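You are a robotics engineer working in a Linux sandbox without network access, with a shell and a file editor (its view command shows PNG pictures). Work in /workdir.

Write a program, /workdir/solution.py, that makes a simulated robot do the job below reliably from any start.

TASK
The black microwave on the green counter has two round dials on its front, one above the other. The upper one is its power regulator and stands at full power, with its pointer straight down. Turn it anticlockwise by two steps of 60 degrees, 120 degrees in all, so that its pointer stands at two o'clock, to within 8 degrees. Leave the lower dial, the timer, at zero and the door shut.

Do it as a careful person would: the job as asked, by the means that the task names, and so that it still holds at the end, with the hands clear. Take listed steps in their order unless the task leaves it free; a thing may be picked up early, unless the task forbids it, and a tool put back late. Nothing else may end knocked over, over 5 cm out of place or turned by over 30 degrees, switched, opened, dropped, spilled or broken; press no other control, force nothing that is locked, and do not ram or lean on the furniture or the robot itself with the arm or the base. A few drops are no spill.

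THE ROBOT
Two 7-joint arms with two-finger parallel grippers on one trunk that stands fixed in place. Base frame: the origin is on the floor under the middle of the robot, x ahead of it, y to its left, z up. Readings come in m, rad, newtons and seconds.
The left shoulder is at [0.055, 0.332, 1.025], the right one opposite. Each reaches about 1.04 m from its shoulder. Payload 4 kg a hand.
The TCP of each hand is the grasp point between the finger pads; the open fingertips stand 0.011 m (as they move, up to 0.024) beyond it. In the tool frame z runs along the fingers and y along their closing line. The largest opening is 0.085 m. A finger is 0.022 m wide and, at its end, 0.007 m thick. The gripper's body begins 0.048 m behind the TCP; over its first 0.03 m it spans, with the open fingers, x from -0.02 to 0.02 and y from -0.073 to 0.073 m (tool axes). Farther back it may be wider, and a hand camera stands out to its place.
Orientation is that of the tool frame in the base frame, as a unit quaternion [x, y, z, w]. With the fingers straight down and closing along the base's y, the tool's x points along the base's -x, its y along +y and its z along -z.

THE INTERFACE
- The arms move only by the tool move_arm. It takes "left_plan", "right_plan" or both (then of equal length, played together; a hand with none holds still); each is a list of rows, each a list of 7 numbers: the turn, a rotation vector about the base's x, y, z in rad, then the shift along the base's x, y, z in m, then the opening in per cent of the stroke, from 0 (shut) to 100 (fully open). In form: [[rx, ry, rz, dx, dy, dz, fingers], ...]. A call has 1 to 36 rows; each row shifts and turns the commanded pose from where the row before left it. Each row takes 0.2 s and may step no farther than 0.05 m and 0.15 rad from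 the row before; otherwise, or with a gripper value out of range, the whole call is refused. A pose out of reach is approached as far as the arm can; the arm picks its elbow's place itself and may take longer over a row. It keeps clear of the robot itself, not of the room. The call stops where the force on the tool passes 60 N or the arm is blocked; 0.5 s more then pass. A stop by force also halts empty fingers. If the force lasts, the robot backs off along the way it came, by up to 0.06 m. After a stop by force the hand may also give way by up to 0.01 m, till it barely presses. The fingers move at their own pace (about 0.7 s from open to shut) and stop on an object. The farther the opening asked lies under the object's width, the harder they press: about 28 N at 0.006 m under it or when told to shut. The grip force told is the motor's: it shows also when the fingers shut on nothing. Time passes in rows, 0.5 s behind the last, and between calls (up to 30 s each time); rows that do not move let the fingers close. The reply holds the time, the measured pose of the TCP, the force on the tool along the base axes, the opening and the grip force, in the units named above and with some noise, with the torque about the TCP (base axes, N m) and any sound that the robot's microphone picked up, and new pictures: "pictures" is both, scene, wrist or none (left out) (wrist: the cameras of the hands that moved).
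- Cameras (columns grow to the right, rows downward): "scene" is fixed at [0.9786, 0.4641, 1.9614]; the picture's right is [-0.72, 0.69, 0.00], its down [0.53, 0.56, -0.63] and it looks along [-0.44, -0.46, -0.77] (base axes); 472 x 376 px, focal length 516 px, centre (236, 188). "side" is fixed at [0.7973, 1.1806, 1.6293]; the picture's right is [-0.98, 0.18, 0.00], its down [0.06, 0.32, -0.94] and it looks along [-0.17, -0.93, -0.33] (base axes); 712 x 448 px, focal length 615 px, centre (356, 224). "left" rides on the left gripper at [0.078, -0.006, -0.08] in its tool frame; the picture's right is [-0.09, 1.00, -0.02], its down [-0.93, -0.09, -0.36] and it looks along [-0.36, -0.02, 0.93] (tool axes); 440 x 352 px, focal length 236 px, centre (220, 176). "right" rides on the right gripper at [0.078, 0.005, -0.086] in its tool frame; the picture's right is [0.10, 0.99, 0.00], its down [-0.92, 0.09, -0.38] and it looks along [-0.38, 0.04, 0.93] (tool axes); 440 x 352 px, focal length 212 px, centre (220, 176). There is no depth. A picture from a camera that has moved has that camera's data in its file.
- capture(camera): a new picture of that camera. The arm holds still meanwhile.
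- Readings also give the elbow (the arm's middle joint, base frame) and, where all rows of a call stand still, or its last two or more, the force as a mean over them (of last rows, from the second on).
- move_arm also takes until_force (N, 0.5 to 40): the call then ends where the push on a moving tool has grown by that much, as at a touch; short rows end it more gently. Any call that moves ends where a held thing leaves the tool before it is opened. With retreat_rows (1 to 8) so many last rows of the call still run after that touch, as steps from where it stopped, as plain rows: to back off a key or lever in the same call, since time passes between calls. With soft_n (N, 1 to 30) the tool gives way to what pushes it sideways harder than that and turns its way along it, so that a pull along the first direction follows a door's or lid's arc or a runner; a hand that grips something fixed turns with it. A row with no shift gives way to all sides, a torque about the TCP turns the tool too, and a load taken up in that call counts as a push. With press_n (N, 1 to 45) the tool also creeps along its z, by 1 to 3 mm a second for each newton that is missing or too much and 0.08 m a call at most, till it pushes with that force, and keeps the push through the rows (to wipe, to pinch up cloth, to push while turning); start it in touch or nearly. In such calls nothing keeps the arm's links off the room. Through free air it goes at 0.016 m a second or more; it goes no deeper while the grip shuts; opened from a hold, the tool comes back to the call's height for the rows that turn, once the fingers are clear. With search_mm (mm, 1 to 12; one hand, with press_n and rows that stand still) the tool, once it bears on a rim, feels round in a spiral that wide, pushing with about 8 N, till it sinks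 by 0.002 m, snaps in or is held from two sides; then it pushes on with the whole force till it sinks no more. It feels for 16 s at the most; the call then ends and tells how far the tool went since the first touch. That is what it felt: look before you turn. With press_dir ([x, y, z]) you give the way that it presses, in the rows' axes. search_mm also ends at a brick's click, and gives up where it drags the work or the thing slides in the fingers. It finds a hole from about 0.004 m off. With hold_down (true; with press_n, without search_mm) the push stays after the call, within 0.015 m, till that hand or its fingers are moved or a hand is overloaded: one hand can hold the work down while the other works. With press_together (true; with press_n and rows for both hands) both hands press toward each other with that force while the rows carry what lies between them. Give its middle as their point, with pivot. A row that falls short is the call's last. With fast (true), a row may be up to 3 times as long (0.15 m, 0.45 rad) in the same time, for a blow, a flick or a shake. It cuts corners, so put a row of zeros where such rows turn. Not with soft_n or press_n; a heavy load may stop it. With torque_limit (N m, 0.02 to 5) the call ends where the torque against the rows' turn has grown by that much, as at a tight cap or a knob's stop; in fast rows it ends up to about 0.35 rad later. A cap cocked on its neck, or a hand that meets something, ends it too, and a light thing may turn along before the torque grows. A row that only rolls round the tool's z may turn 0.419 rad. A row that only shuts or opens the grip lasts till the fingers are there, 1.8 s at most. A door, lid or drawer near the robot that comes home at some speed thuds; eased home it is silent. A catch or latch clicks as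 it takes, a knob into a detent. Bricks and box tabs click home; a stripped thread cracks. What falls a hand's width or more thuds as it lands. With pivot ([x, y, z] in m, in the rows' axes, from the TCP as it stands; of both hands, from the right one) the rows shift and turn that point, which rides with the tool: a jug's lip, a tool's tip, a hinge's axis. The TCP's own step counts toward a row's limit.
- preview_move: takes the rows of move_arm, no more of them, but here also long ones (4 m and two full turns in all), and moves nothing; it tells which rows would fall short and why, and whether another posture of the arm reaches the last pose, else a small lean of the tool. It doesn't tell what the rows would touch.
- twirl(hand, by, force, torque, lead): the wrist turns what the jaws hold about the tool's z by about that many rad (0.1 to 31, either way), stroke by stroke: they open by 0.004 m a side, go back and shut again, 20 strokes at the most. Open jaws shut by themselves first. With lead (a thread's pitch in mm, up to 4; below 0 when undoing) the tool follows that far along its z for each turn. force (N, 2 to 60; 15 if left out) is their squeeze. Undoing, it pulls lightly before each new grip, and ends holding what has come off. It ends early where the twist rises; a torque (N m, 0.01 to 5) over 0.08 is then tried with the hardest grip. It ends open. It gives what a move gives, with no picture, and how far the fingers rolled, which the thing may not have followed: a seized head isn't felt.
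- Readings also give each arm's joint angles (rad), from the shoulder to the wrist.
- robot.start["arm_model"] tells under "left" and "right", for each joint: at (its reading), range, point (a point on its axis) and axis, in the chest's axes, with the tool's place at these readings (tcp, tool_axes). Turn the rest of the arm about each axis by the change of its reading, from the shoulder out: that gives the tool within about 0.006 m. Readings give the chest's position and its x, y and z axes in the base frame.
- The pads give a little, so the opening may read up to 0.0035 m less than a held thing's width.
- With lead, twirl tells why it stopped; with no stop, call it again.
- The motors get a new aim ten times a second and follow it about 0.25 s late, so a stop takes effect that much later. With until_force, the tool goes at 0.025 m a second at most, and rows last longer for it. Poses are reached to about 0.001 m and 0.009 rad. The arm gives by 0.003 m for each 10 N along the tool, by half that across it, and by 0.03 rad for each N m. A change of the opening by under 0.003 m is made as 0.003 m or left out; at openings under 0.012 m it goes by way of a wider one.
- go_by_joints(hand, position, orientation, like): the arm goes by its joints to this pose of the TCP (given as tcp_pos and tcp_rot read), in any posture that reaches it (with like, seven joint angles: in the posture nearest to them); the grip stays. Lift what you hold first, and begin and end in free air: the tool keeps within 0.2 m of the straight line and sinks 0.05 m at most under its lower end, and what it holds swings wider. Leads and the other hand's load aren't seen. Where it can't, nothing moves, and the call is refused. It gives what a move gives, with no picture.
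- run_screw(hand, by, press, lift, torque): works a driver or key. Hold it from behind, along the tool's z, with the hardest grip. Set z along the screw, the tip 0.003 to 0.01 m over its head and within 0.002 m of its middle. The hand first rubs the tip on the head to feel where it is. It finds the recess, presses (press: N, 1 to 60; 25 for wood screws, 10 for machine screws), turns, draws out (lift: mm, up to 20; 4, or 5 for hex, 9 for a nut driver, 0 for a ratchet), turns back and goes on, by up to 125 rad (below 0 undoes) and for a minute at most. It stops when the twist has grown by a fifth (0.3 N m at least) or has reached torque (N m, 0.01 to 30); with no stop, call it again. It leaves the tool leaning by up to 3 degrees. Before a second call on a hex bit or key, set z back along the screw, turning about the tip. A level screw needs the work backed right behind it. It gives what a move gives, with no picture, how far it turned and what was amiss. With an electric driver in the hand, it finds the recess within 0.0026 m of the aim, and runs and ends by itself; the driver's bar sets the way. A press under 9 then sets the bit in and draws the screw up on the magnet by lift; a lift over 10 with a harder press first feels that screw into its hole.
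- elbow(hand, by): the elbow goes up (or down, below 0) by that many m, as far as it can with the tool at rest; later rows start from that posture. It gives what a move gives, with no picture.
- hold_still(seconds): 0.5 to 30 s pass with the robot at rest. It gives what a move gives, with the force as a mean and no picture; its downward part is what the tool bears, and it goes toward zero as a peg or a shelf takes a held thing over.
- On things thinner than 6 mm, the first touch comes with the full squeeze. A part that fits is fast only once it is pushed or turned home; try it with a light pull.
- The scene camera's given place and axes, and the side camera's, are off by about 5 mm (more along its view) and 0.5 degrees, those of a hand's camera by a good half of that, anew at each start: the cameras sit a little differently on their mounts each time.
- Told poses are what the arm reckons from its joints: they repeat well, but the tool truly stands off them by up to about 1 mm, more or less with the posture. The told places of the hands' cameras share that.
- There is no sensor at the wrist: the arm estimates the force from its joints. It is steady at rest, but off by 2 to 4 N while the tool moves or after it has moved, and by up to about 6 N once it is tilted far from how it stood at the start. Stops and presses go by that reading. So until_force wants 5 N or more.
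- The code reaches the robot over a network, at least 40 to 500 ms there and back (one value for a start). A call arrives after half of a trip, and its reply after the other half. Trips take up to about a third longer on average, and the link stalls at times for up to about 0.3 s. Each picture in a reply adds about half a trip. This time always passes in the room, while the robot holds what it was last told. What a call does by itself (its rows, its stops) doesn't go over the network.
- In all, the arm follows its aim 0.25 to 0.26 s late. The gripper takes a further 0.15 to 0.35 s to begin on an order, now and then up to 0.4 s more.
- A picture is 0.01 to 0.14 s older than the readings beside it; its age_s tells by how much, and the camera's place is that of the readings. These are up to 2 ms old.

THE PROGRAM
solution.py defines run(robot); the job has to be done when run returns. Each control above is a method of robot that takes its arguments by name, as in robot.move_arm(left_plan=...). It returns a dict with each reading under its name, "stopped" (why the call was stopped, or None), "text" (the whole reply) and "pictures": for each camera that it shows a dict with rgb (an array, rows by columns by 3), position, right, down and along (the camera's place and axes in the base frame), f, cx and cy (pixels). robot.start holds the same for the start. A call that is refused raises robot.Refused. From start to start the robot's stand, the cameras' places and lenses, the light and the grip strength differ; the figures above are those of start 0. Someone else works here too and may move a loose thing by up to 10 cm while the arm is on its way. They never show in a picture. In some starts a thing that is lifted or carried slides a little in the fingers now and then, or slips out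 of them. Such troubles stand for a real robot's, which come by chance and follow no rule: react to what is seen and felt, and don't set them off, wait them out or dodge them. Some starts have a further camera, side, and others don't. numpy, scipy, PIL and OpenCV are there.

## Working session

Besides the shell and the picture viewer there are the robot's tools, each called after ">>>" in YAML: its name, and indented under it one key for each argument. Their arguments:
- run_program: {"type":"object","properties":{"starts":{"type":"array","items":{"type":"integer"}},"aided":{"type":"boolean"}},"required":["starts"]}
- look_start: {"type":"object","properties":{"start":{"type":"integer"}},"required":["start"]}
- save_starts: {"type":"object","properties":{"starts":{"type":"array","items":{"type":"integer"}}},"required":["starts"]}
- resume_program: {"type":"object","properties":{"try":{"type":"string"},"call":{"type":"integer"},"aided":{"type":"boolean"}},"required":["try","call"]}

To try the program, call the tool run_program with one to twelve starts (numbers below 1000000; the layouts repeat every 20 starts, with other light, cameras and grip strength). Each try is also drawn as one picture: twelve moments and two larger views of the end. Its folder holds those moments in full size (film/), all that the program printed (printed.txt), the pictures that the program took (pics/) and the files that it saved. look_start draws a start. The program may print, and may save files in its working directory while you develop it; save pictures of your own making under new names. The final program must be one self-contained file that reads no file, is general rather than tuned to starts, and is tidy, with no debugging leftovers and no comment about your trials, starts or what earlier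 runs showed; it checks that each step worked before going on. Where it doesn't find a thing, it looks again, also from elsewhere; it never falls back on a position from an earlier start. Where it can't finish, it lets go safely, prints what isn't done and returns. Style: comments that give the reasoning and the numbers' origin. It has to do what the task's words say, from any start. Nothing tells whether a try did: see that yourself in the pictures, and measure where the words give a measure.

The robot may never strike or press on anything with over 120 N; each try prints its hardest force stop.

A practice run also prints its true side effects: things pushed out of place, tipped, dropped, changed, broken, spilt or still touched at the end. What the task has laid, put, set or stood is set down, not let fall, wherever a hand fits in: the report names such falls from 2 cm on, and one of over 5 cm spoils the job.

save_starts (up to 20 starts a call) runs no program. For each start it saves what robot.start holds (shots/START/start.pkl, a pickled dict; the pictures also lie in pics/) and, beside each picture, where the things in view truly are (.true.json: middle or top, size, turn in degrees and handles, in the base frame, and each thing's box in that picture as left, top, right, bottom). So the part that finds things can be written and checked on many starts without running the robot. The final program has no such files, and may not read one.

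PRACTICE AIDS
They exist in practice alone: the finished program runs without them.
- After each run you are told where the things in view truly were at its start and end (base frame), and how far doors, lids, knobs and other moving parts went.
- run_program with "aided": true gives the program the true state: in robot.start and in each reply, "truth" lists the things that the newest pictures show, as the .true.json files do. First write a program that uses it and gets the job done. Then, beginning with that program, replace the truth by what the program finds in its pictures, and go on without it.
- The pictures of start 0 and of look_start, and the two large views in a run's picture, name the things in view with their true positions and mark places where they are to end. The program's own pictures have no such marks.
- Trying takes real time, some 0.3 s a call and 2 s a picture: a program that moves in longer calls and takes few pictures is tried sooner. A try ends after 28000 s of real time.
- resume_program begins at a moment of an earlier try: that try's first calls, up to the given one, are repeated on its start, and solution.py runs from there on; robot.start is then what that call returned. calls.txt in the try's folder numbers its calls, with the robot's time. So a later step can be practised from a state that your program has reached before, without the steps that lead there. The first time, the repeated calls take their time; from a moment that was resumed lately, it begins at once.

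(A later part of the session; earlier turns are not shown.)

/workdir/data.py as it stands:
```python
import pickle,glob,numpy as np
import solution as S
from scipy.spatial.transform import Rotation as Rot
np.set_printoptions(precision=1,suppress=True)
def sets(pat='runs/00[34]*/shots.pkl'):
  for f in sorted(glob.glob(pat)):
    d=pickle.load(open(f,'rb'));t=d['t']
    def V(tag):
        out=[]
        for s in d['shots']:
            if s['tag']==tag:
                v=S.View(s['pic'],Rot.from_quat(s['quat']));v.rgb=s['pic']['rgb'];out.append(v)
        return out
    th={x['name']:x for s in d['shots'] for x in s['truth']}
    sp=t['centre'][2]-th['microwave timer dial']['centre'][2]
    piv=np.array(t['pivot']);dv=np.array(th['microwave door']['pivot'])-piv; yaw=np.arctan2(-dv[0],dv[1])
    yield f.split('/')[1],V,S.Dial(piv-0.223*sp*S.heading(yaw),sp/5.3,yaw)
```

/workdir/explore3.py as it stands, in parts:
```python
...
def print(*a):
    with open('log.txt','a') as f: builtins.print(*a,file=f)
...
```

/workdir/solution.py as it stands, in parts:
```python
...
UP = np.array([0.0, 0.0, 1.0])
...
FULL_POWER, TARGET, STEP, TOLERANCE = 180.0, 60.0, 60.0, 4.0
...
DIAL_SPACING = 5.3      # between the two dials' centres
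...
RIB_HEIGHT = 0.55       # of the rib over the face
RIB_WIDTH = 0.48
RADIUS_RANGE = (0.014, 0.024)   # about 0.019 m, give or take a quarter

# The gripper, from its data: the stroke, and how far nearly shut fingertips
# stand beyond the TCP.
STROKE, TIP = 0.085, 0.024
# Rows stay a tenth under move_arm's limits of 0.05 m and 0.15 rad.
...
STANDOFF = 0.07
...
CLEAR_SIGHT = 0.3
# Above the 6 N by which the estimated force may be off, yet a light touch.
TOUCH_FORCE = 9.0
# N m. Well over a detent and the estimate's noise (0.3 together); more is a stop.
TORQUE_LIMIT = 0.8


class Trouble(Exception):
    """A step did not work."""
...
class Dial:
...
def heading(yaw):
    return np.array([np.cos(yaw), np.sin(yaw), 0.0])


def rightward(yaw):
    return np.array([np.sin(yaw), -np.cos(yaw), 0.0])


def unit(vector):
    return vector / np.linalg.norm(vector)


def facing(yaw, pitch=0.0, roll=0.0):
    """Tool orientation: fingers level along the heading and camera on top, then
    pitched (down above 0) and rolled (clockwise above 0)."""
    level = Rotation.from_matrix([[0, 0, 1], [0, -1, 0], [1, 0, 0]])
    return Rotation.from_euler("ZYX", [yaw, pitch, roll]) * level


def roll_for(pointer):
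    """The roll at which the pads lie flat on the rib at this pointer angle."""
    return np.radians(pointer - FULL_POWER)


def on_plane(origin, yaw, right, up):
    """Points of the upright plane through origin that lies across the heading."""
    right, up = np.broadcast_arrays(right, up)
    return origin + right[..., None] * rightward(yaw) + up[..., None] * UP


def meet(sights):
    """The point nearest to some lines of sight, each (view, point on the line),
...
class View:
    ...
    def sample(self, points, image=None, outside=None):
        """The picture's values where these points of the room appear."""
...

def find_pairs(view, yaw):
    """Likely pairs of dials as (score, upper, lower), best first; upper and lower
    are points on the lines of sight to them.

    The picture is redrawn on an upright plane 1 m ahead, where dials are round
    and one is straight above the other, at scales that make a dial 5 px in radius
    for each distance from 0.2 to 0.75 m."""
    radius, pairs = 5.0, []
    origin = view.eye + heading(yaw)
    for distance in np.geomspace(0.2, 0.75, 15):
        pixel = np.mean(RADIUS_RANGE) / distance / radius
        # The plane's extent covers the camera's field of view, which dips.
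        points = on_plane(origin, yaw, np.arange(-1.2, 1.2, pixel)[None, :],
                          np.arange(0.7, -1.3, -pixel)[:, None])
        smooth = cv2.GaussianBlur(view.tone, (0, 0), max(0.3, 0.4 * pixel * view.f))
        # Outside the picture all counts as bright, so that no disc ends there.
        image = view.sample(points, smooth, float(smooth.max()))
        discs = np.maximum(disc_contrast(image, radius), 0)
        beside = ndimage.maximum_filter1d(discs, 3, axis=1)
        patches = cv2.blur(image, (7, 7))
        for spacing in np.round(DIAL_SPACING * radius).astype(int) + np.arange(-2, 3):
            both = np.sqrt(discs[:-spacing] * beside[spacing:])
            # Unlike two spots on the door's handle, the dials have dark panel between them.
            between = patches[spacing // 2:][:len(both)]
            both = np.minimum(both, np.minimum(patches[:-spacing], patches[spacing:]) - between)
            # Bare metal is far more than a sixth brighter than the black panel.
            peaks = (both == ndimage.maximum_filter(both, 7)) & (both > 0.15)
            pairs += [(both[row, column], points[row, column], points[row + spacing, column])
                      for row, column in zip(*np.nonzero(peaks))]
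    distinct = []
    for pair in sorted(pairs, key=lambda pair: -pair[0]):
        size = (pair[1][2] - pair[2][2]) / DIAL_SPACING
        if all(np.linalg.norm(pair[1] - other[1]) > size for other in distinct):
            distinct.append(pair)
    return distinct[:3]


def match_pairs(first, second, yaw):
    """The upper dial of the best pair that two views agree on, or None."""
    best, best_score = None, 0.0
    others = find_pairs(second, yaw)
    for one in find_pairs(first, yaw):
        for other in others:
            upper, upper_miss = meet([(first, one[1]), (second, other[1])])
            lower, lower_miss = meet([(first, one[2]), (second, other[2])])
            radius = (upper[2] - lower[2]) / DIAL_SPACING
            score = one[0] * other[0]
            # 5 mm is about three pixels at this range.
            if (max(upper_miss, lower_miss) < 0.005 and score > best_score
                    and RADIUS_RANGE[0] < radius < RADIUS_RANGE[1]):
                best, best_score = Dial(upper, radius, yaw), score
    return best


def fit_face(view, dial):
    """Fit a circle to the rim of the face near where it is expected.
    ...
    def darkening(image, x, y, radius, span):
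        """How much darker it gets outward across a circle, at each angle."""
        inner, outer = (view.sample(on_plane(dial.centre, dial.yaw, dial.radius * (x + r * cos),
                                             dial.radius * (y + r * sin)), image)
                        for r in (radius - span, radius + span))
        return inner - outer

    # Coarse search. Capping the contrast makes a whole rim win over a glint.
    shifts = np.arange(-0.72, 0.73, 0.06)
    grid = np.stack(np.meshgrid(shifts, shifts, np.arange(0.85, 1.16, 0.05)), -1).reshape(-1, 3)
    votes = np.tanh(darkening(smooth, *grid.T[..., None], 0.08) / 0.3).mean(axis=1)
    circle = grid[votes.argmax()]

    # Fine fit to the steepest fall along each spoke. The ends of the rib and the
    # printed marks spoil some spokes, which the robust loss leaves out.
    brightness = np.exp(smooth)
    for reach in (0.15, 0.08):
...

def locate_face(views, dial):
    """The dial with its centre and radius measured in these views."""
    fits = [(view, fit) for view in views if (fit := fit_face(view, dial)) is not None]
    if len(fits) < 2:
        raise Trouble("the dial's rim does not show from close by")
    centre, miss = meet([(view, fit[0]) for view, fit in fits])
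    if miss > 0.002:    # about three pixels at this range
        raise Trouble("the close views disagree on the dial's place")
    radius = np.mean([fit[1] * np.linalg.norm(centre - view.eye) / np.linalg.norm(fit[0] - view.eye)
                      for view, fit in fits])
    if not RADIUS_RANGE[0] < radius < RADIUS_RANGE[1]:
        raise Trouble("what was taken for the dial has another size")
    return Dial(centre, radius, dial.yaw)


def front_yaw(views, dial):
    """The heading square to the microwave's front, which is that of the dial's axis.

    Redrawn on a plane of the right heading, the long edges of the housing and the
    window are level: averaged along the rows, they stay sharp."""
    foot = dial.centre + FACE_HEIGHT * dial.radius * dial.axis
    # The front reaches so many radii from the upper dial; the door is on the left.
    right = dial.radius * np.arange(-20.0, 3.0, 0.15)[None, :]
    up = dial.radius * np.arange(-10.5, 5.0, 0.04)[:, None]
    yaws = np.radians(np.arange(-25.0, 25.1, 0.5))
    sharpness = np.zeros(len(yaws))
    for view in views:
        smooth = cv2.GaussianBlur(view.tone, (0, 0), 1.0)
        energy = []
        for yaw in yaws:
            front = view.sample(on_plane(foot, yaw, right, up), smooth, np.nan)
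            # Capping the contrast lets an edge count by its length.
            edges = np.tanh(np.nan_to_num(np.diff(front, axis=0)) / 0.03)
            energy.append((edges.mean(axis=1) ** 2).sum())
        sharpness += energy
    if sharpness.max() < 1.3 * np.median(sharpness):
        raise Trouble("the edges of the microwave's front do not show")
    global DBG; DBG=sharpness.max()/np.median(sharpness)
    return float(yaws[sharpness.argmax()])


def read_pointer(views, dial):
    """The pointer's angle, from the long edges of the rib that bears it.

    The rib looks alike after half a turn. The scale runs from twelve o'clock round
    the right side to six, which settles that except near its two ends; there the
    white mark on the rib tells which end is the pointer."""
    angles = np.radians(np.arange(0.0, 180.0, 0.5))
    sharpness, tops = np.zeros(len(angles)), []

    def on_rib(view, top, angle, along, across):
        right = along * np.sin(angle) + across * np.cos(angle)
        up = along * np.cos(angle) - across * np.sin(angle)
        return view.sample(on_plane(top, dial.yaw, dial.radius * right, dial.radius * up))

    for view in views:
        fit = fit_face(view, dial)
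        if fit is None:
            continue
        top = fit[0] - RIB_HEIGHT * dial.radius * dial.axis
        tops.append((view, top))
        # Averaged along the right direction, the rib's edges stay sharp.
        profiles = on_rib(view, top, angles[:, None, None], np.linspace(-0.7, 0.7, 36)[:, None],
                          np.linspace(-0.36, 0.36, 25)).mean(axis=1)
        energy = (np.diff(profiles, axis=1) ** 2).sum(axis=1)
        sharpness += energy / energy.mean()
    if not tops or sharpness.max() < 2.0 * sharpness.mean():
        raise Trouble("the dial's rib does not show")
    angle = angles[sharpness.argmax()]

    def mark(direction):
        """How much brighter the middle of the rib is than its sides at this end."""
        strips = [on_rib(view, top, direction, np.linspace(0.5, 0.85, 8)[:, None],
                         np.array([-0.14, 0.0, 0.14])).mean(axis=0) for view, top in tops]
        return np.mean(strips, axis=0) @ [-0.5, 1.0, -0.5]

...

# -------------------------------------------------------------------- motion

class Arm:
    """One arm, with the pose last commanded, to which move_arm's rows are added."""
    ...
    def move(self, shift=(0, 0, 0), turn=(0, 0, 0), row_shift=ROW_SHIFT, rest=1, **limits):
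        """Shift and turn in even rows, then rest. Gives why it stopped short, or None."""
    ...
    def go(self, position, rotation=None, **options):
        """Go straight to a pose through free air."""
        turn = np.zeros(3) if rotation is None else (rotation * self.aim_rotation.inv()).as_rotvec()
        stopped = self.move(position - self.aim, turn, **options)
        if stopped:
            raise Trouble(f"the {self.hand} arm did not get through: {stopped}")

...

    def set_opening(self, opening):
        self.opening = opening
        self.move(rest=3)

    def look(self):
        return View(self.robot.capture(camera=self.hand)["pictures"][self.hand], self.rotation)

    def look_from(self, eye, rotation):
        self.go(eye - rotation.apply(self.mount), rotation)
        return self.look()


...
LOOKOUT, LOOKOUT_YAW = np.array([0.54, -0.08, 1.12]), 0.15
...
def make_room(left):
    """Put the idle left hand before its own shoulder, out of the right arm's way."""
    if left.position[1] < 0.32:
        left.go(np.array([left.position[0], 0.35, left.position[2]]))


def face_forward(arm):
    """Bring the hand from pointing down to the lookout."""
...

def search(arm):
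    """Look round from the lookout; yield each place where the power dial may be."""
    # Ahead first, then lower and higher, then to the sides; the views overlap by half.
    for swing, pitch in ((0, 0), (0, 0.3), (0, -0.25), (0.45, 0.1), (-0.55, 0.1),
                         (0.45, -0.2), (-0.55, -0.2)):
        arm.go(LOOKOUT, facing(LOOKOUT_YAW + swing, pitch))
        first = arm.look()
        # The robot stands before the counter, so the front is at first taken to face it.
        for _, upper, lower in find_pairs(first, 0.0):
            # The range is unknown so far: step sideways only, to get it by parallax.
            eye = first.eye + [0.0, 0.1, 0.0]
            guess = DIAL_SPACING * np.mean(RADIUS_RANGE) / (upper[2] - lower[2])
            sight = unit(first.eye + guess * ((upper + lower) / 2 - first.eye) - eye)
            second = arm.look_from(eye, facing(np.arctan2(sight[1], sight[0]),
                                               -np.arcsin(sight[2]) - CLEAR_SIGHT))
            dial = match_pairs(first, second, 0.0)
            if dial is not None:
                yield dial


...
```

```bash
cd /workdir; python3 - <<'E'
s=open('solution.py').read()
def rep(a,b):
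    global s
    assert s.count(a)==1,a
    s=s.replace(a,b)
def between(a,b,new):
    global s
    i=s.index(a);j=s.index(b,i) if b else len(s)
    s=s[:i]+new+s[j:]
between("            # Unlike two spots","            pairs += [",'''            # Unlike two spots on the door's handle, the dials have dark panel between them.
            between = patches[spacing // 2:][:len(both)]
            apart = (patches[:-spacing] + patches[spacing:]) / 2 - between > METAL_CONTRAST
            peaks = (both == ndimage.maximum_filter(both, 7)) & (both > METAL_CONTRAST) & apart
''')
rep('''RADIUS_RANGE = (0.014, 0.024)   # about 0.019 m, give or take a quarter
''','''RADIUS_RANGE = (0.014, 0.024)   # about 0.019 m, give or take a quarter
# The metal is about twice as bright as the black panel, 0.7 in the logarithm.
# Little over a third of that is asked for, to allow for blur and poor light.
METAL_CONTRAST = 0.27
''')
rep("shifts = np.arange(-0.72, 0.73, 0.06)","shifts = np.arange(-1.2, 1.21, 0.06)")
rep("    global DBG; DBG=sharpness.max()/np.median(sharpness)\n","")
rep('''    if sharpness.max() < 1.3 * np.median(sharpness):
        raise Trouble("the edges of the microwave's front do not show")
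    return float(yaws[sharpness.argmax()])
''','''    best = sharpness.argmax()
    if best in (0, len(yaws) - 1):      # no peak within the range
        raise Trouble("the edges of the microwave's front do not show")
    return float(yaws[best])
''')
between("            # 5 mm is about three","    return best\n",'''            # Three pixels make 5 mm across the view at this range, and 25 mm in depth.
            plumb = np.linalg.norm((upper - lower)[:2]) < 0.025
            if (max(upper_miss, lower_miss) < 0.005 and plumb and score > best_score
                    and RADIUS_RANGE[0] < radius < RADIUS_RANGE[1]):
                best, best_score = Dial(upper, radius, yaw), score
''')
between("def locate_face","def front_yaw",'''def locate_face(views, dial, earlier=()):
    """The dial with its centre and radius measured in these views. Earlier views
    add to the measurement, but cannot stand in for them."""
    fits = [(view, *fit) for view in (*views, *earlier) if (fit := fit_face(view, dial))]
    if sum(view in views for view, _, _ in fits) < 2:
        raise Trouble("the dial's rim does not show from close by")
    centre, miss = meet([(view, seen) for view, seen, _ in fits])
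    print("DBG miss", len(fits), round(miss, 4))
    if miss > 0.002:    # about three pixels at this range
        raise Trouble("the close views disagree on the dial's place")
    radius = np.mean([size * np.linalg.norm(centre - view.eye) / np.linalg.norm(seen - view.eye)
                      for view, seen, size in fits])
    if not RADIUS_RANGE[0] < radius < RADIUS_RANGE[1]:
        raise Trouble("what was taken for the dial has another size")
    return Dial(centre, radius, dial.yaw)


''')
between("def read_pointer","# -------------------------------------------------------------------- motion",'''def read_pointer(views, dial):
    """The pointer's angle, from the long edges of the rib that bears it.

    The rib looks alike after half a turn. The dial starts at full power, the end of
    its scale, so the half turn that ends just past that is searched."""
    pointers = np.arange(FULL_POWER - 165.0, FULL_POWER + 15.0, 0.5)
    angle = np.radians(pointers)[:, None, None]
    # A strip half as wide again as the rib and short enough to lie within the rim.
    along = dial.radius * np.linspace(-0.7, 0.7, 36)[:, None]
    across = dial.radius * RIB_WIDTH * np.linspace(-0.75, 0.75, 25)
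    right = along * np.sin(angle) + across * np.cos(angle)
    up = along * np.cos(angle) - across * np.sin(angle)
    sharpness = np.zeros(len(pointers))
    for view in views:
        if fit := fit_face(view, dial):
            top = fit[0] - RIB_HEIGHT * dial.radius * dial.axis
            # Averaged along the right direction, the rib's edges stay sharp.
            profiles = view.sample(on_plane(top, dial.yaw, right, up)).mean(axis=1)
            energy = (np.diff(profiles, axis=1) ** 2).sum(axis=1)
            sharpness += energy / energy.mean()
    print("DBG rib", round(sharpness.max() / sharpness.mean(), 1))
    if sharpness.max() <= 2.0 * sharpness.mean():   # no direction stands out
        raise Trouble("the dial's rib does not show")
    return float(pointers[sharpness.argmax()])


''')
rep('''TOUCH_FORCE = 9.0
''','''TOUCH_FORCE = 9.0
# Moves near the microwave go slowly and end at twice that, should anything be in the way.
GUARDED = {"until_force": 2 * TOUCH_FORCE}
''')
between("    def set_opening","    def look(self)",'''    def open(self, opening):
        """Set the fingers, and wait until they are there to their least step of 3 mm."""
        self.opening = opening
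        for _ in range(3):
            if abs(self.gap - opening) <= 0.003:
                return
            self.move(rest=3)
        raise Trouble("the fingers do not reach their opening")

    def shut(self):
        self.opening = 0.0
        self.move(rest=4)

''')
rep('''    def look_from(self, eye, rotation):
        self.go(eye - rotation.apply(self.mount), rotation)
''','''    def look_from(self, eye, rotation, **options):
        self.go(eye - rotation.apply(self.mount), rotation, **options)
''')
between("def search(arm)",None,'''def search(arm, swing, pitch):
    """Look for the dials from the lookout. Gives the upper one and the two views."""
    arm.opening = STROKE
    arm.go(LOOKOUT, facing(LOOKOUT_YAW + swing, pitch))
    first = arm.look()
    # The robot stands before the counter, so the front is at first taken to face it.
    pairs = find_pairs(first, 0.0)
    if not pairs:
        raise Trouble("no pair of dials is in view")
    # Their range is only a guess so far: step sideways, no nearer, to get it by parallax.
    _, upper, lower = pairs[0]
    guess = DIAL_SPACING * np.mean(RADIUS_RANGE) / (upper[2] - lower[2])
    eye = first.eye + [0.0, 0.1, 0.0]
    sight = unit(first.eye + guess * ((upper + lower) / 2 - first.eye) - eye)
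    second = arm.look_from(eye, facing(np.arctan2(sight[1], sight[0]),
                                       -np.arcsin(sight[2]) - CLEAR_SIGHT))
    others = find_pairs(second, 0.0)
    print("DBG pairs", [round(float(p[0]), 2) for p in pairs], [round(float(p[0]), 2) for p in others])
    dial = match_pairs(first, pairs, second, others)
    dial.yaw = front_yaw([first, second], dial)
    return dial, [first, second]


def survey(arm, dial, far_views):
    """Measure the dial's place and axis in a close stereo pair. Gives it and the pair."""
    # From 0.2 m, a little above the dial and tipped up, the whole panel is in the
    # picture over the fingers. Both views share one orientation, so that the
    # error of the camera's mount does not spoil the parallax.
    middle = dial.centre - 0.2 * dial.axis + 0.03 * UP
    stereo = [arm.look_from(middle + side * rightward(dial.yaw), facing(dial.yaw, -0.1), **GUARDED)
              for side in (-0.05, 0.05)]
    dial = locate_face(stereo, dial)
    dial.yaw = front_yaw(far_views + stereo, dial)
    return dial, stereo


def inspect(arm, dial, stereo):
    """Look from the dial's axis at each roll of the turn, which also shows that the
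    wrist can make it. Gives the dial as measured and its pointer's angle.

    These views centre the tool; the stereo pair fixes the depth."""
    arm.open(STROKE)
    views = []
    for pointer in (TARGET, TARGET + STEP, FULL_POWER):
        arm.go(dial.centre - STANDOFF * dial.axis, facing(dial.yaw, roll=roll_for(pointer)), **GUARDED)
        views.append(arm.look())
    dial = locate_face(views, dial, stereo)
    return dial, read_pointer(views, dial)


def straddle(dial):
    """An opening that leaves 6 mm on each side of the rib and still puts both
    fingertips over the face."""
    return RIB_WIDTH * dial.radius + 0.012


def feel_for_face(arm, dial):
    """Advance along the axis until the fingertips touch the dial's face."""
    on_face = dial.centre - TIP * dial.axis
    # The error of the camera's mount remains along its view, where it is largest:
    # allow 16 mm, five times the stated figure, before the rib and beyond the face.
    doubt = 0.016
    arm.go(on_face - (RIB_HEIGHT * dial.radius + doubt) * dial.axis, **GUARDED)
    # The estimated force can jump in free air, so a touch counts once another push
    # gets less than one row farther. Rows of 1.5 mm keep the overshoot small.
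    row = 0.0015
    for _ in range(6):
        before = arm.position
        way = max(0.0, (on_face - arm.aim) @ dial.axis + doubt) * dial.axis
        if not arm.move(way, row_shift=row, rest=0, until_force=TOUCH_FORCE):
            break
        print("DBG touch", round((arm.position - on_face) @ dial.axis, 4))
        if (arm.position - before) @ dial.axis < row:
            return
    raise Trouble("the fingers did not meet the dial's face")


def grip_rib(arm, dial, pointer):
    """Put a finger on each side of the rib, down to the face, and pinch the rib."""
    arm.go(dial.centre - STANDOFF * dial.axis, facing(dial.yaw, roll=roll_for(pointer)), **GUARDED)
    arm.open(straddle(dial))
    feel_for_face(arm, dial)
    # Lift off by 2 mm, so that the tips do not rub as they shut.
    arm.go(dial.centre + ((arm.position - dial.centre) @ dial.axis - 0.002) * dial.axis)
    arm.shut()
    # The pads give by up to 3.5 mm; any other gap is not the rib.
    if abs(arm.gap - RIB_WIDTH * dial.radius) > 0.004:
        raise Trouble(f"the fingers shut to {arm.gap:.4f} m, not on the rib")


def turn_rib(arm, dial, pointer):
    """Roll the held rib to the target, one step of the dial at a time."""
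    steps = max(1, round(abs(TARGET - pointer) / STEP))
    print("DBG force", arm.force, arm.gap)
    for _ in range(steps):
        stopped = arm.move(turn=np.radians(TARGET - pointer) / steps * dial.axis, rest=2,
                           torque_limit=TORQUE_LIMIT)
        print("DBG force", arm.force, arm.gap)
        if stopped:
            raise Trouble(f"the turn ended early: {stopped}")


def let_go(arm, dial):
    """Open just clear of the rib and back straight off, without turning."""
    arm.open(straddle(dial))
    too_near = (arm.aim - dial.centre) @ dial.axis + STANDOFF
    if too_near > 0:
        arm.go(arm.aim - too_near * dial.axis, **GUARDED)


def draw_back(arm):
    """Take the hand back along its fingers to about the lookout's distance."""
    distance = arm.aim[0] - LOOKOUT[0] - 0.05
    if distance > 0:
        arm.move(-distance * arm.aim_rotation.apply([0.0, 0.0, 1.0]))


def set_power(arm, dial, stereo):
    """Turn the dial until its pointer is seen at the target, three times at the
    most. Gives the pointer's last reading."""
    dial, pointer = inspect(arm, dial, stereo)
    for _ in range(3):
        print("DBG", dial.centre.round(4), round(dial.radius, 4), round(np.degrees(dial.yaw), 1))
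        if abs(pointer - TARGET) <= TOLERANCE:
            break
        print(f"Turning the dial from {pointer:.1f} degrees.")
        # A reading past the end of the scale must not press the rib against its stop.
        pointer = min(pointer, FULL_POWER)
        try:
            grip_rib(arm, dial, pointer)
            turn_rib(arm, dial, pointer)
        except Trouble as trouble:
            print(f"Letting go: {trouble}.")
        finally:
            let_go(arm, dial)
        dial, pointer = inspect(arm, dial, stereo)
    return pointer


def find_and_set(arm):
    """Try one line of sight after another. Gives the pointer's last reading."""
    # Ahead first, then lower and higher, then to the sides; the views overlap by half.
    for swing, pitch in ((0.0, 0.0), (0.0, 0.25), (0.0, -0.2), (0.35, 0.15), (-0.5, 0.15),
                         (0.35, -0.15), (-0.5, -0.15), (0.0, 0.5), (0.0, 0.1)):
        try:
            dial, far_views = search(arm, swing, pitch)
            return set_power(arm, *survey(arm, dial, far_views))
        except Trouble as trouble:
            print(f"Looking again: {trouble}.")
        finally:
            draw_back(arm)
    raise Trouble("the dial could not be found and read")


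def run(robot):
    try:
        make_room(Arm(robot, "left"))
        arm = Arm(robot, "right")
        face_forward(arm)
        pointer = find_and_set(arm)
        if abs(pointer - TARGET) > TOLERANCE:
            raise Trouble(f"its pointer stays at {pointer:.1f} degrees")
        print(f"Done: the pointer stands at {pointer:.1f} degrees, at two o'clock.")
    except (Trouble, robot.Refused) as trouble:
        print(f"Not done: turning the power dial to two o'clock; {trouble}.")
''')
between("def match_pairs","            upper, upper_miss",'''def match_pairs(first, first_pairs, second, second_pairs):
    """The upper dial of the best pair that two views agree on."""
    best, best_score = None, 0.0
    for one in first_pairs:
        for other in second_pairs:
''')
rep('''Dial(upper, radius, yaw), score
    return best
''','''Dial(upper, radius, 0.0), score
    if best is None:
        raise Trouble("two views do not agree on a pair of dials")
    return best
''')
rep("def find_pairs(view, yaw):","def find_pairs(view):")
rep("origin = view.eye + heading(yaw)","# The robot stands before the counter, so the front roughly faces it.\n    origin = view.eye + heading(0.0)")
rep("on_plane(origin, yaw, np.arange(-1.2","on_plane(origin, 0.0, np.arange(-1.2")
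rep("    # The robot stands before the counter, so the front is at first taken to face it.\n","")
rep("find_pairs(first, 0.0)","find_pairs(first)");rep("find_pairs(second, 0.0)","find_pairs(second)")
open('solution.py','w').write(s)
E
cat > off.py <<'E'
from data import *
import time,sys,cv2
S.print=lambda *a:None
mode=sys.argv[1]
rng=np.random.default_rng(0)
def deg(v):
    g=v.rgb.astype(np.float32).mean(2)
    if mode=='dark': g=cv2.GaussianBlur(g,(0,0),0.9)*0.45+rng.normal(0,2.5,g.shape)
    if mode=='bright': g=cv2.GaussianBlur(g,(0,0),0.7)*1.7+15+rng.normal(0,4,g.shape)
    v.tone=np.log(np.clip(g,0,255)+12).astype(np.float32);return v
for n,V,T in sets():
    far,mid,ro=([deg(v) for v in V(t)] for t in ('far','mid','roll'))
    P=[S.find_pairs(v) for v in far]
    print(mode,n,[[round(float(p[0]),2) for p in q] for q in P],end=' ')
    try:
        dial=S.match_pairs(far[0],P[0],far[1],P[1]);print((dial.centre-T.centre)*1e3,end=' ')
        dial.yaw=S.front_yaw(far,dial)
        dial=S.locate_face(mid,dial);dial.yaw=S.front_yaw(far+mid,dial);dial=S.locate_face(ro,dial,mid);e=dial.centre-T.centre
        print(np.array([e@T.axis,e@S.rightward(T.yaw),e[2]])*1e3,'%.1f'%np.degrees(dial.yaw-T.yaw),S.read_pointer(ro,dial))
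    except S.Trouble as e: print('TROUBLE',e)
E
python3 off.py dark > /tmp/a & python3 off.py bright > /tmp/b; wait; cat /tmp/a /tmp/b
```

```text
dark 003_start0 [[0.61], [0.66]] [ 1.5  0.5 -2.6] [-2.2 -0.2  0.5] 0.4 180.0
dark 003_start1 [[0.54], [0.49]] [ 1.5  8.2 -1.8] [ 7.7  1.6 -0.8] 0.5 180.0
dark 003_start6 [[0.41, 0.27], [0.48]] [-1.4  3.5  7.4] [ 2.2 -0.5 -0.8] 0.4 180.5
dark 004_start11 [[0.57], [0.56]] [-14.3  -2.5   8.6] [-1.9 -1.6 -1.3] -0.1 180.5
dark 004_start13 [[0.49], [0.48]] [ 2.4  3.8 -4.9] [-0.8 -0.5 -0.2] 0.4 180.0
dark 004_start14 [[0.57], [0.56]] [-11.3  -1.8   4.8] [-0.6 -0.1  0.2] 0.0 180.5
dark 004_start19 [[0.63], [0.62]] [-0.1 -2.5 -2.1] [ 0.6  0.3 -0.2] 0.3 179.0
dark 004_start2 [[0.6], [0.58]] [-13.9   1.7   4.2] [5.8 0.1 0.5] 0.0 180.0
dark 004_start3 [[0.65], [0.67]] [ 1.8  0.7 -1.1] [7.6 0.7 0.9] 0.2 179.5
dark 004_start35 [[0.53], [0.52]] [ 0.2 -3.5  5.8] [-0.9 -0.4  0.7] -0.2 180.5
dark 004_start5 [[0.67], [0.63]] [-2.1  1.   1.2] [4.2 0.8 0.7] 0.4 179.5
dark 004_start7 [[0.51], [0.54]] [-6.9  2.7  4.5] [ 2.8 -1.4  1.4] 0.7 180.0
dark 004_start8 [[0.62], [0.54]] [-1.   1.4 -5.4] [ 0.7 -0.1 -0.2] 0.7 180.0
dark 004_start9 [[0.49], [0.5]] [7.6 5.9 0.1] [ 5.9 -1.2 -0.3] -0.2 180.5
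bright 003_start0 [[0.54], [0.55]] [ 1.5  0.5 -2.6] [-2.7 -0.2  0.7] 0.4 180.0
bright 003_start1 [[0.6], [0.55]] [ 1.5  8.2 -1.8] [ 7.3  1.5 -0.6] 0.5 180.0
bright 003_start6 [[0.48, 0.28], [0.56]] [-1.4  3.5  7.4] [ 2.1 -0.6 -0.8] 0.4 180.5
bright 004_start11 [[0.65], [0.65]] [-14.3  -2.5   8.6] [-2.1 -1.7 -1.1] -0.1 180.5
bright 004_start13 [[0.58], [0.56]] [ 5.4  2.7 -5.1] [-0.9 -0.6 -0.1] 0.4 180.0
bright 004_start14 [[0.66], [0.65]] [-11.3  -1.8   4.8] [-0.7 -0.2  0.2] 0.0 180.5
bright 004_start19 [[0.69], [0.71]] [ 5.1 -2.5 -2.5] [ 0.6  0.3 -0.2] 0.3 179.5
bright 004_start2 [[0.67], [0.63]] [-13.9   1.7   4.2] [ 5.6 -0.   0.6] 0.0 180.0
bright 004_start3 [[0.65], [0.72]] [ 1.8  0.7 -1.1] [7.3 0.6 1. ] -0.3 179.5
bright 004_start35 [[0.62], [0.61]] [ 0.2 -3.5  5.8] [-1.  -0.5  0.8] -0.2 180.5
bright 004_start5 [[0.67], [0.64]] [-1.2  4.7 -3.2] [4.  0.7 0.8] 0.4 179.5
bright 004_start7 [[0.6], [0.63]] [-6.9  2.7  4.5] [ 2.7 -1.5  1.4] 0.7 179.5
bright 004_start8 [[0.69], [0.61]] [-1.   1.4 -5.4] [ 0.4 -0.2 -0.1] 0.2 180.0
bright 004_start9 [[0.56], [0.56]] [7.6 5.9 0.1] [ 5.7 -1.3 -0.2] -0.2 180.5
```

>>> run_program:
  starts: [4,21,31]

```text
start 4: the program ran to its end; ended at 81 s after 35 calls; force stops 0; side effects: none; picture: runs/005_start4/film.png
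truly, at the start (base frame, m): microwave power dial middle [0.854, -0.002, 1.17], turned to 180.0 degrees (shut 0.0, open 180.0); dial middle [0.766, 0.502, 1.014], turned to 0.0 degrees (shut 0.0, open 355.0); kitchen timer middle [0.766, 0.502, 0.982], turned -99.0 degrees; microwave door middle [0.882, 0.243, 1.114], turned to 0.0 degrees (shut 0.0, open 100.0)
truly, at the end (base frame, m): microwave power dial middle [0.854, -0.002, 1.17], turned to 59.7 degrees (shut 0.0, open 180.0); microwave timer dial middle [0.854, -0.002, 1.067], turned to -0.0 degrees (shut 0.0, open 300.0); dial middle [0.766, 0.502, 1.014], turned to 0.0 degrees (shut 0.0, open 355.0); kitchen timer middle [0.766, 0.502, 0.982], turned -99.0 degrees; microwave door middle [0.882, 0.243, 1.114], turned to 0.0 degrees (shut 0.0, open 100.0)
truly, parts that move: microwave power dial turns from 0 (shut) to 180 (open) degrees: 180 at the start, 59.7 to 180 on the way, 59.7 at the end; dial turns from 0 (shut) to 355 (open) degrees: 0 at the start, 0 to 0 on the way, 0 at the end; microwave door turns from 0 (shut) to 100 (open) degrees: 0 at the start, 0 to 0 on the way, 0 at the end; microwave timer dial turns from 0 (shut) to 300 (open) degrees: -0 at the start, -0 to -0 on the way, -0 at the end; microwave turntable turns from 0 (shut) to 90 (open) degrees: 0 at the start, 0 to 0 on the way, 0 at the end; mini oven door turns from 0 (shut) to 88 (open) degrees: -0 at the start, -0 to -0 on the way, -0 at the end
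DBG pairs [0.77] [0.8]
DBG miss 2 0.0002
DBG miss 5 0.0002
DBG rib 10.7
DBG [ 0.8451 -0.0023  1.1708] 0.0197 0.5
Turning the dial from 180.0 degrees.
DBG touch 0.0001
DBG touch -0.0
DBG force [-0.3  5.   1.2] 0.0097
DBG force [-0.6  3.9  2.3] 0.0097
DBG force [-0.7  5.3  4.3] 0.0097
DBG miss 5 0.0003
DBG rib 12.8
DBG [ 0.8447 -0.0024  1.1706] 0.0196 0.5
Done: the pointer stands at 59.5 degrees, at two o'clock.

start 21: the program ran to its end; ended at 88 s after 36 calls; force stops 0; side effects: none; picture: runs/005_start21/film.png
truly, at the start (base frame, m): microwave power dial middle [0.853, -0.09, 1.034], turned to 180.0 degrees (shut 0.0, open 180.0)
truly, at the end (base frame, m): microwave power dial middle [0.853, -0.09, 1.034], turned to 59.7 degrees (shut 0.0, open 180.0); microwave timer dial middle [0.853, -0.09, 0.943], turned to -0.0 degrees (shut 0.0, open 300.0); microwave door middle [0.901, 0.121, 0.984], turned to 0.0 degrees (shut 0.0, open 100.0)
truly, parts that move: microwave power dial turns from 0 (shut) to 180 (open) degrees: 180 at the start, 59.7 to 180 on the way, 59.7 at the end; microwave timer dial turns from 0 (shut) to 300 (open) degrees: -0 at the start, -0 to -0 on the way, -0 at the end; microwave door turns from 0 (shut) to 100 (open) degrees: 0 at the start, 0 to 0 on the way, 0 at the end; microwave turntable turns from 0 (shut) to 90 (open) degrees: 0 at the start, 0 to 0 on the way, 0 at the end; mini oven door turns from 0 (shut) to 88 (open) degrees: -0 at the start, -0 to -0 on the way, -0 at the end; dial turns from 0 (shut) to 355 (open) degrees: 0 at the start, 0 to 0 on the way, 0 at the end
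DBG pairs [0.7] [0.63]
DBG miss 2 0.0001
DBG miss 5 0.0005
DBG rib 9.1
DBG [ 0.8502 -0.0872  1.0364] 0.0171 -6.5
Turning the dial from 180.0 degrees.
DBG touch -0.0058
DBG touch -0.0057
DBG force [-0.1 -0.2  2.3] 0.0084
DBG force [-0.5  1.2  3. ] 0.0084
DBG force [-0.6  2.1  2.2] 0.0084
DBG miss 5 0.0003
DBG rib 13.4
DBG [ 0.8505 -0.0873  1.0364] 0.0172 -6.5
Done: the pointer stands at 60.0 degrees, at two o'clock.

start 31: the program ran to its end; ended at 81 s after 36 calls; force stops 0; side effects: none; picture: runs/005_start31/film.png
truly, at the start (base frame, m): microwave power dial middle [0.842, 0.1, 1.041], turned to 180.0 degrees (shut 0.0, open 180.0)
truly, at the end (base frame, m): microwave power dial middle [0.842, 0.1, 1.041], turned to 59.7 degrees (shut 0.0, open 180.0); microwave timer dial middle [0.842, 0.1, 0.949], turned to -0.0 degrees (shut 0.0, open 300.0); microwave door middle [0.849, 0.32, 0.99], turned to 0.0 degrees (shut 0.0, open 100.0); mini oven door middle [0.916, -0.225, 0.992], turned to -0.0 degrees (shut 0.0, open 88.0)
truly, parts that move: microwave power dial turns from 0 (shut) to 180 (open) degrees: 180 at the start, 59.7 to 180 on the way, 59.7 at the end; microwave timer dial turns from 0 (shut) to 300 (open) degrees: -0 at the start, -0 to -0 on the way, -0 at the end; mini oven door turns from 0 (shut) to 88 (open) degrees: -0 at the start, -0 to -0 on the way, -0 at the end; microwave door turns from 0 (shut) to 100 (open) degrees: 0 at the start, 0 to 0 on the way, 0 at the end; microwave turntable turns from 0 (shut) to 90 (open) degrees: 0 at the start, 0 to 0 on the way, 0 at the end; dial turns from 0 (shut) to 355 (open) degrees: 0 at the start, 0 to 0 on the way, 0 at the end
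DBG pairs [0.7] [0.65]
DBG miss 2 0.0002
DBG miss 5 0.0005
DBG rib 9.2
DBG [0.8402 0.0997 1.0421] 0.0173 5.5
Turning the dial from 179.5 degrees.
DBG touch -0.0059
DBG touch -0.006
DBG force [ 2.  -3.9  3.6] 0.0083
DBG force [-0.4 -4.8  3.6] 0.0083
DBG force [ 0.4 -3.   4.9] 0.0083
DBG miss 5 0.0005
DBG rib 12.7
DBG [0.84   0.0998 1.0422] 0.0173 5.5
Done: the pointer stands at 59.5 degrees, at two o'clock.
```

View /workdir/runs/005_start31/film.png

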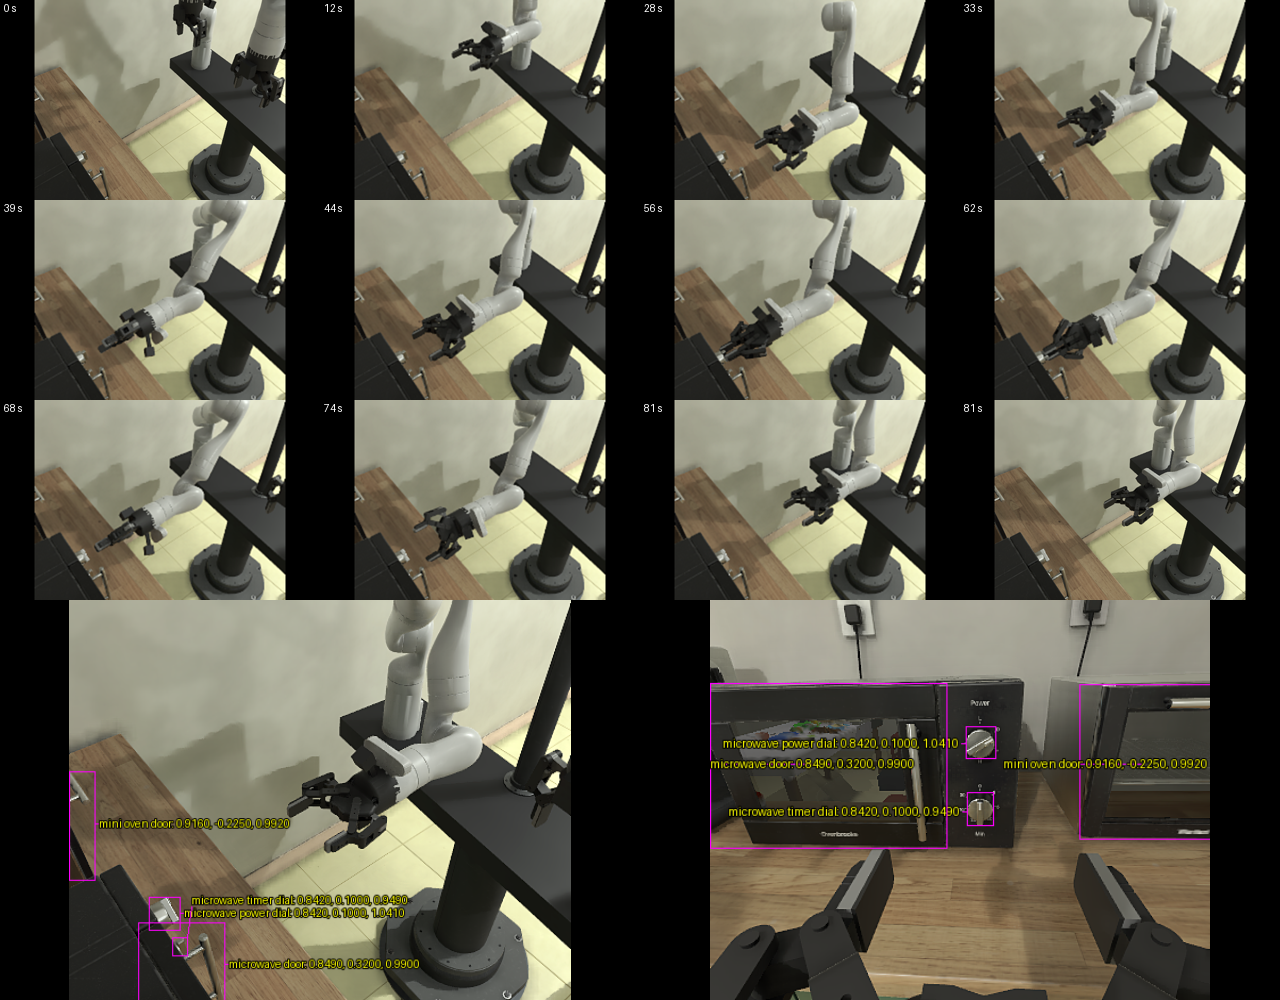

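```bash
cd /workdir; cp solution.py dev.py; cat >> solution.py <<'E'


# ---- fault injection (temporary)
import builtins
def print(*a):
    if not str(a[0]).startswith("DBG") or a[0]=="DBG force": builtins.print(*a)
_search,_turn,_feel,_run=search,turn_rib,feel_for_face,run
def run(robot):
    g=_run.__globals__
    mode={0.9786:'search',0.7536:'search',0.0356:'short',0.7668:'over',0.8005:'refuse',0.9015:'refuse'}[round(float(robot.start['pictures']['scene']['position'][0]),4)]
    print(mode); n=[0,0,0]
    if mode=='search':
        def s(arm,swing,pitch):
            n[0]+=1
            out=_search(arm,swing,pitch); print(swing,pitch,out[0].centre.round(3),round(np.degrees(out[0].yaw),1))
            if n[0]<9: raise Trouble('x')
            return out
        g['search']=s
    if mode in('short','over'):
        def t(arm,dial,pointer):
            n[1]+=1
            _turn(arm,dial,pointer+((-35 if mode=='short' else 22) if n[1]==1 else 0))
        def f(arm,dial):
            n[2]+=1
            if n[2]>1: _feel(arm,dial)
        g['turn_rib']=t; g['feel_for_face']=f
    if mode=='refuse':
        def no(self,*a): raise robot.Refused('x')
        Arm.go_by_joints=no
    _run(robot)
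E
```

```text
(no output)
```

>>> run_program:
  starts: [0,9,2,6,3,7]
  aided: true

```text
start 0: the program ran to its end; ended at 141 s after 65 calls; force stops 0; side effects: none; picture: runs/006_start0/film.png
truly, at the start (base frame, m): microwave power dial middle [0.897, -0.045, 1.177], turned to 180.0 degrees (shut 0.0, open 180.0)
truly, at the end (base frame, m): microwave power dial middle [0.897, -0.045, 1.177], turned to 60.0 degrees (shut 0.0, open 180.0); microwave timer dial middle [0.897, -0.045, 1.073], turned to -0.0 degrees (shut 0.0, open 300.0); microwave door middle [0.934, 0.198, 1.12], turned to 0.0 degrees (shut 0.0, open 100.0)
truly, parts that move: microwave power dial turns from 0 (shut) to 180 (open) degrees: 180 at the start, 59.7 to 180 on the way, 60 at the end; microwave timer dial turns from 0 (shut) to 300 (open) degrees: -0 at the start, -0 to -0 on the way, -0 at the end; microwave door turns from 0 (shut) to 100 (open) degrees: 0 at the start, 0 to 0 on the way, 0 at the end; microwave turntable turns from 0 (shut) to 90 (open) degrees: 0 at the start, 0 to 0 on the way, 0 at the end; mini oven door turns from 0 (shut) to 88 (open) degrees: -0 at the start, -0 to -0 on the way, -0 at the end
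search
0.0 0.0 [ 0.901 -0.047  1.179] -1.5
Looking again: x.
0.0 0.25 [ 0.891 -0.044  1.176] -1.0
Looking again: x.
0.0 -0.2 [ 0.903 -0.044  1.175] -0.5
Looking again: x.
0.35 0.15 [ 0.899 -0.044  1.176] -2.0
Looking again: x.
-0.5 0.15 [ 0.886 -0.044  1.176] -1.5
Looking again: x.
0.35 -0.15 [ 0.905 -0.044  1.176] -1.0
Looking again: x.
-0.5 -0.15 [ 0.878 -0.043  1.175] 0.0
Looking again: x.
Looking again: no pair of dials is in view.
0.0 0.1 [ 0.894 -0.048  1.179] -1.0
Turning the dial from 179.5 degrees.
DBG force [ 0.7  1.3 -1.5] 0.0095
DBG force [-1.5  0.5  0.6] 0.0095
DBG force [0.9 0.1 2.5] 0.0095
Done: the pointer stands at 60.0 degrees, at two o'clock.

start 9: the program ran to its end; ended at 132 s after 68 calls; force stops 0; side effects: none; picture: runs/006_start9/film.png
truly, at the start (base frame, m): microwave power dial middle [0.834, 0.07, 1.015], turned to 180.0 degrees (shut 0.0, open 180.0)
truly, at the end (base frame, m): microwave power dial middle [0.834, 0.07, 1.015], turned to 59.9 degrees (shut 0.0, open 180.0); microwave timer dial middle [0.834, 0.07, 0.925], turned to -0.0 degrees (shut 0.0, open 300.0); microwave door middle [0.845, 0.283, 0.966], turned to 0.0 degrees (shut 0.0, open 100.0); mini oven door middle [0.9, -0.246, 0.968], turned to -0.0 degrees (shut 0.0, open 88.0)
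truly, parts that move: microwave power dial turns from 0 (shut) to 180 (open) degrees: 180 at the start, 59.9 to 180 on the way, 59.9 at the end; microwave timer dial turns from 0 (shut) to 300 (open) degrees: -0 at the start, -0 to -0 on the way, -0 at the end; mini oven door turns from 0 (shut) to 88 (open) degrees: -0 at the start, -0 to -0 on the way, -0 at the end; microwave door turns from 0 (shut) to 100 (open) degrees: 0 at the start, 0 to 0 on the way, 0 at the end; dial turns from 0 (shut) to 355 (open) degrees: 0 at the start, 0 to 0 on the way, 0 at the end; microwave turntable turns from 0 (shut) to 90 (open) degrees: 0 at the start, 0 to 0 on the way, 0 at the end
search
0.0 0.0 [0.831 0.07  1.02 ] 4.5
Looking again: x.
0.0 0.25 [0.827 0.069 1.013] 4.5
Looking again: x.
0.0 -0.2 [0.836 0.074 1.013] 4.5
Looking again: x.
0.35 0.15 [0.834 0.063 1.008] 5.0
Looking again: x.
-0.5 0.15 [0.83  0.066 1.013] 4.0
Looking again: x.
0.35 -0.15 [0.836 0.077 1.012] 4.5
Looking again: x.
Looking again: two views do not agree on a pair of dials.
0.0 0.5 [0.829 0.077 1.011] 5.0
Looking again: x.
0.0 0.1 [0.836 0.076 1.006] 3.5
Turning the dial from 180.0 degrees.
DBG force [2.9 2.9 0.5] 0.0083
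DBG force [-1.2  3.4  1.4] 0.0083
DBG force [1.2 3.  2.3] 0.0083
Done: the pointer stands at 60.0 degrees, at two o'clock.

start 2: the program ran to its end; ended at 128 s after 64 calls; force stops 0; side effects: none; picture: runs/006_start2/film.png
truly, at the start (base frame, m): microwave power dial middle [0.905, -0.085, 1.15], turned to 180.0 degrees (shut 0.0, open 180.0)
truly, at the end (base frame, m): microwave power dial middle [0.905, -0.085, 1.15], turned to 59.9 degrees (shut 0.0, open 180.0); microwave timer dial middle [0.905, -0.085, 1.049], turned to -0.0 degrees (shut 0.0, open 300.0); microwave door middle [0.952, 0.151, 1.095], turned to 0.0 degrees (shut 0.0, open 100.0)
truly, parts that move: microwave power dial turns from 0 (shut) to 180 (open) degrees: 180 at the start, 59.9 to 180 on the way, 59.9 at the end; microwave timer dial turns from 0 (shut) to 300 (open) degrees: -0 at the start, -0 to -0 on the way, -0 at the end; microwave door turns from 0 (shut) to 100 (open) degrees: 0 at the start, 0 to 0 on the way, 0 at the end; microwave turntable turns from 0 (shut) to 90 (open) degrees: 0 at the start, 0 to 0 on the way, 0 at the end; mini oven door turns from 0 (shut) to 88 (open) degrees: -0 at the start, -0 to -0 on the way, -0 at the end
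short
Turning the dial from 180.0 degrees.
Letting go: the fingers shut to 0.0000 m, not on the rib.
Turning the dial from 180.0 degrees.
DBG force [ 0.5  1.9 -0.5] 0.0092
DBG force [3.8 1.1 1.2] 0.0092
Turning the dial from 94.5 degrees.
DBG force [ 2.1 -1.2  0.2] 0.0092
DBG force [-1.  -2.1  0.8] 0.0092
Done: the pointer stands at 60.0 degrees, at two o'clock.

start 6: the program ran to its end; ended at 137 s after 65 calls; force stops 0; side effects: none; picture: runs/006_start6/film.png
truly, at the start (base frame, m): microwave power dial middle [0.866, 0.054, 1.01], turned to 180.0 degrees (shut 0.0, open 180.0)
truly, at the end (base frame, m): microwave power dial middle [0.866, 0.054, 1.01], turned to 60.0 degrees (shut 0.0, open 180.0); microwave timer dial middle [0.866, 0.054, 0.921], turned to -0.0 degrees (shut 0.0, open 300.0); microwave door middle [0.873, 0.267, 0.961], turned to 0.0 degrees (shut 0.0, open 100.0)
truly, parts that move: microwave power dial turns from 0 (shut) to 180 (open) degrees: 180 at the start, 37.3 to 180 on the way, 60 at the end; microwave timer dial turns from 0 (shut) to 300 (open) degrees: -0 at the start, -0 to -0 on the way, -0 at the end; microwave door turns from 0 (shut) to 100 (open) degrees: 0 at the start, 0 to 0 on the way, 0 at the end; microwave turntable turns from 0 (shut) to 90 (open) degrees: 0 at the start, 0 to 0 on the way, 0 at the end; dial turns from 0 (shut) to 355 (open) degrees: 0 at the start, 0 to 0 on the way, 0 at the end; mini oven door turns from 0 (shut) to 88 (open) degrees: -0 at the start, -0 to -0 on the way, -0 at the end
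over
Turning the dial from 180.5 degrees.
Letting go: the fingers shut to 0.0000 m, not on the rib.
Turning the dial from 179.5 degrees.
DBG force [ 0.4  3.3 -2.6] 0.0084
DBG force [-0.4  1.7 -1.6] 0.0084
DBG force [1.1 0.8 1.3] 0.0084
Turning the dial from 37.5 degrees.
DBG force [ 2.6  2.  -0.7] 0.0084
DBG force [-1.7  3.1 -3.6] 0.0084
Done: the pointer stands at 59.5 degrees, at two o'clock.

start 3: the program ran to its end; ended at 7 s after 4 calls; force stops 0; side effects: none; picture: runs/006_start3/film.png
truly, at the start (base frame, m): microwave power dial middle [0.876, 0.012, 1.179], turned to 180.0 degrees (shut 0.0, open 180.0)
truly, at the end (base frame, m): microwave power dial middle [0.876, 0.012, 1.179], turned to 180.0 degrees (shut 0.0, open 180.0); microwave timer dial middle [0.876, 0.012, 1.075], turned to -0.0 degrees (shut 0.0, open 300.0)
truly, parts that move: microwave power dial turns from 0 (shut) to 180 (open) degrees: 180 at the start, 180 to 180 on the way, 180 at the end; microwave timer dial turns from 0 (shut) to 300 (open) degrees: -0 at the start, -0 to -0 on the way, -0 at the end
refuse
Not done: turning the power dial to two o'clock; the right arm did not get through: it fell short of the pose.

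start 7: the program ran to its end; ended at 88 s after 38 calls; force stops 0; side effects: none; picture: runs/006_start7/film.png
truly, at the start (base frame, m): microwave power dial middle [0.909, -0.034, 1.024], turned to 180.0 degrees (shut 0.0, open 180.0)
truly, at the end (base frame, m): microwave power dial middle [0.909, -0.034, 1.024], turned to 59.6 degrees (shut 0.0, open 180.0); microwave timer dial middle [0.909, -0.034, 0.934], turned to -0.0 degrees (shut 0.0, open 300.0); microwave door middle [0.949, 0.177, 0.974], turned to 0.0 degrees (shut 0.0, open 100.0)
truly, parts that move: microwave power dial turns from 0 (shut) to 180 (open) degrees: 180 at the start, 59.6 to 180 on the way, 59.6 at the end; microwave timer dial turns from 0 (shut) to 300 (open) degrees: -0 at the start, -0 to -0 on the way, -0 at the end; microwave door turns from 0 (shut) to 100 (open) degrees: 0 at the start, 0 to 0 on the way, 0 at the end; microwave turntable turns from 0 (shut) to 90 (open) degrees: 0 at the start, 0 to 0 on the way, 0 at the end; mini oven door turns from 0 (shut) to 88 (open) degrees: -0 at the start, -0 to -0 on the way, -0 at the end; dial turns from 0 (shut) to 355 (open) degrees: 0 at the start, 0 to 0 on the way, 0 at the end
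refuse
Turning the dial from 179.5 degrees.
DBG force [ 0.1  3.7 -1.3] 0.0084
DBG force [-0.1  4.  -1.5] 0.0084
DBG force [-1.7  6.   0.7] 0.0084
Done: the pointer stands at 59.5 degrees, at two o'clock.
```

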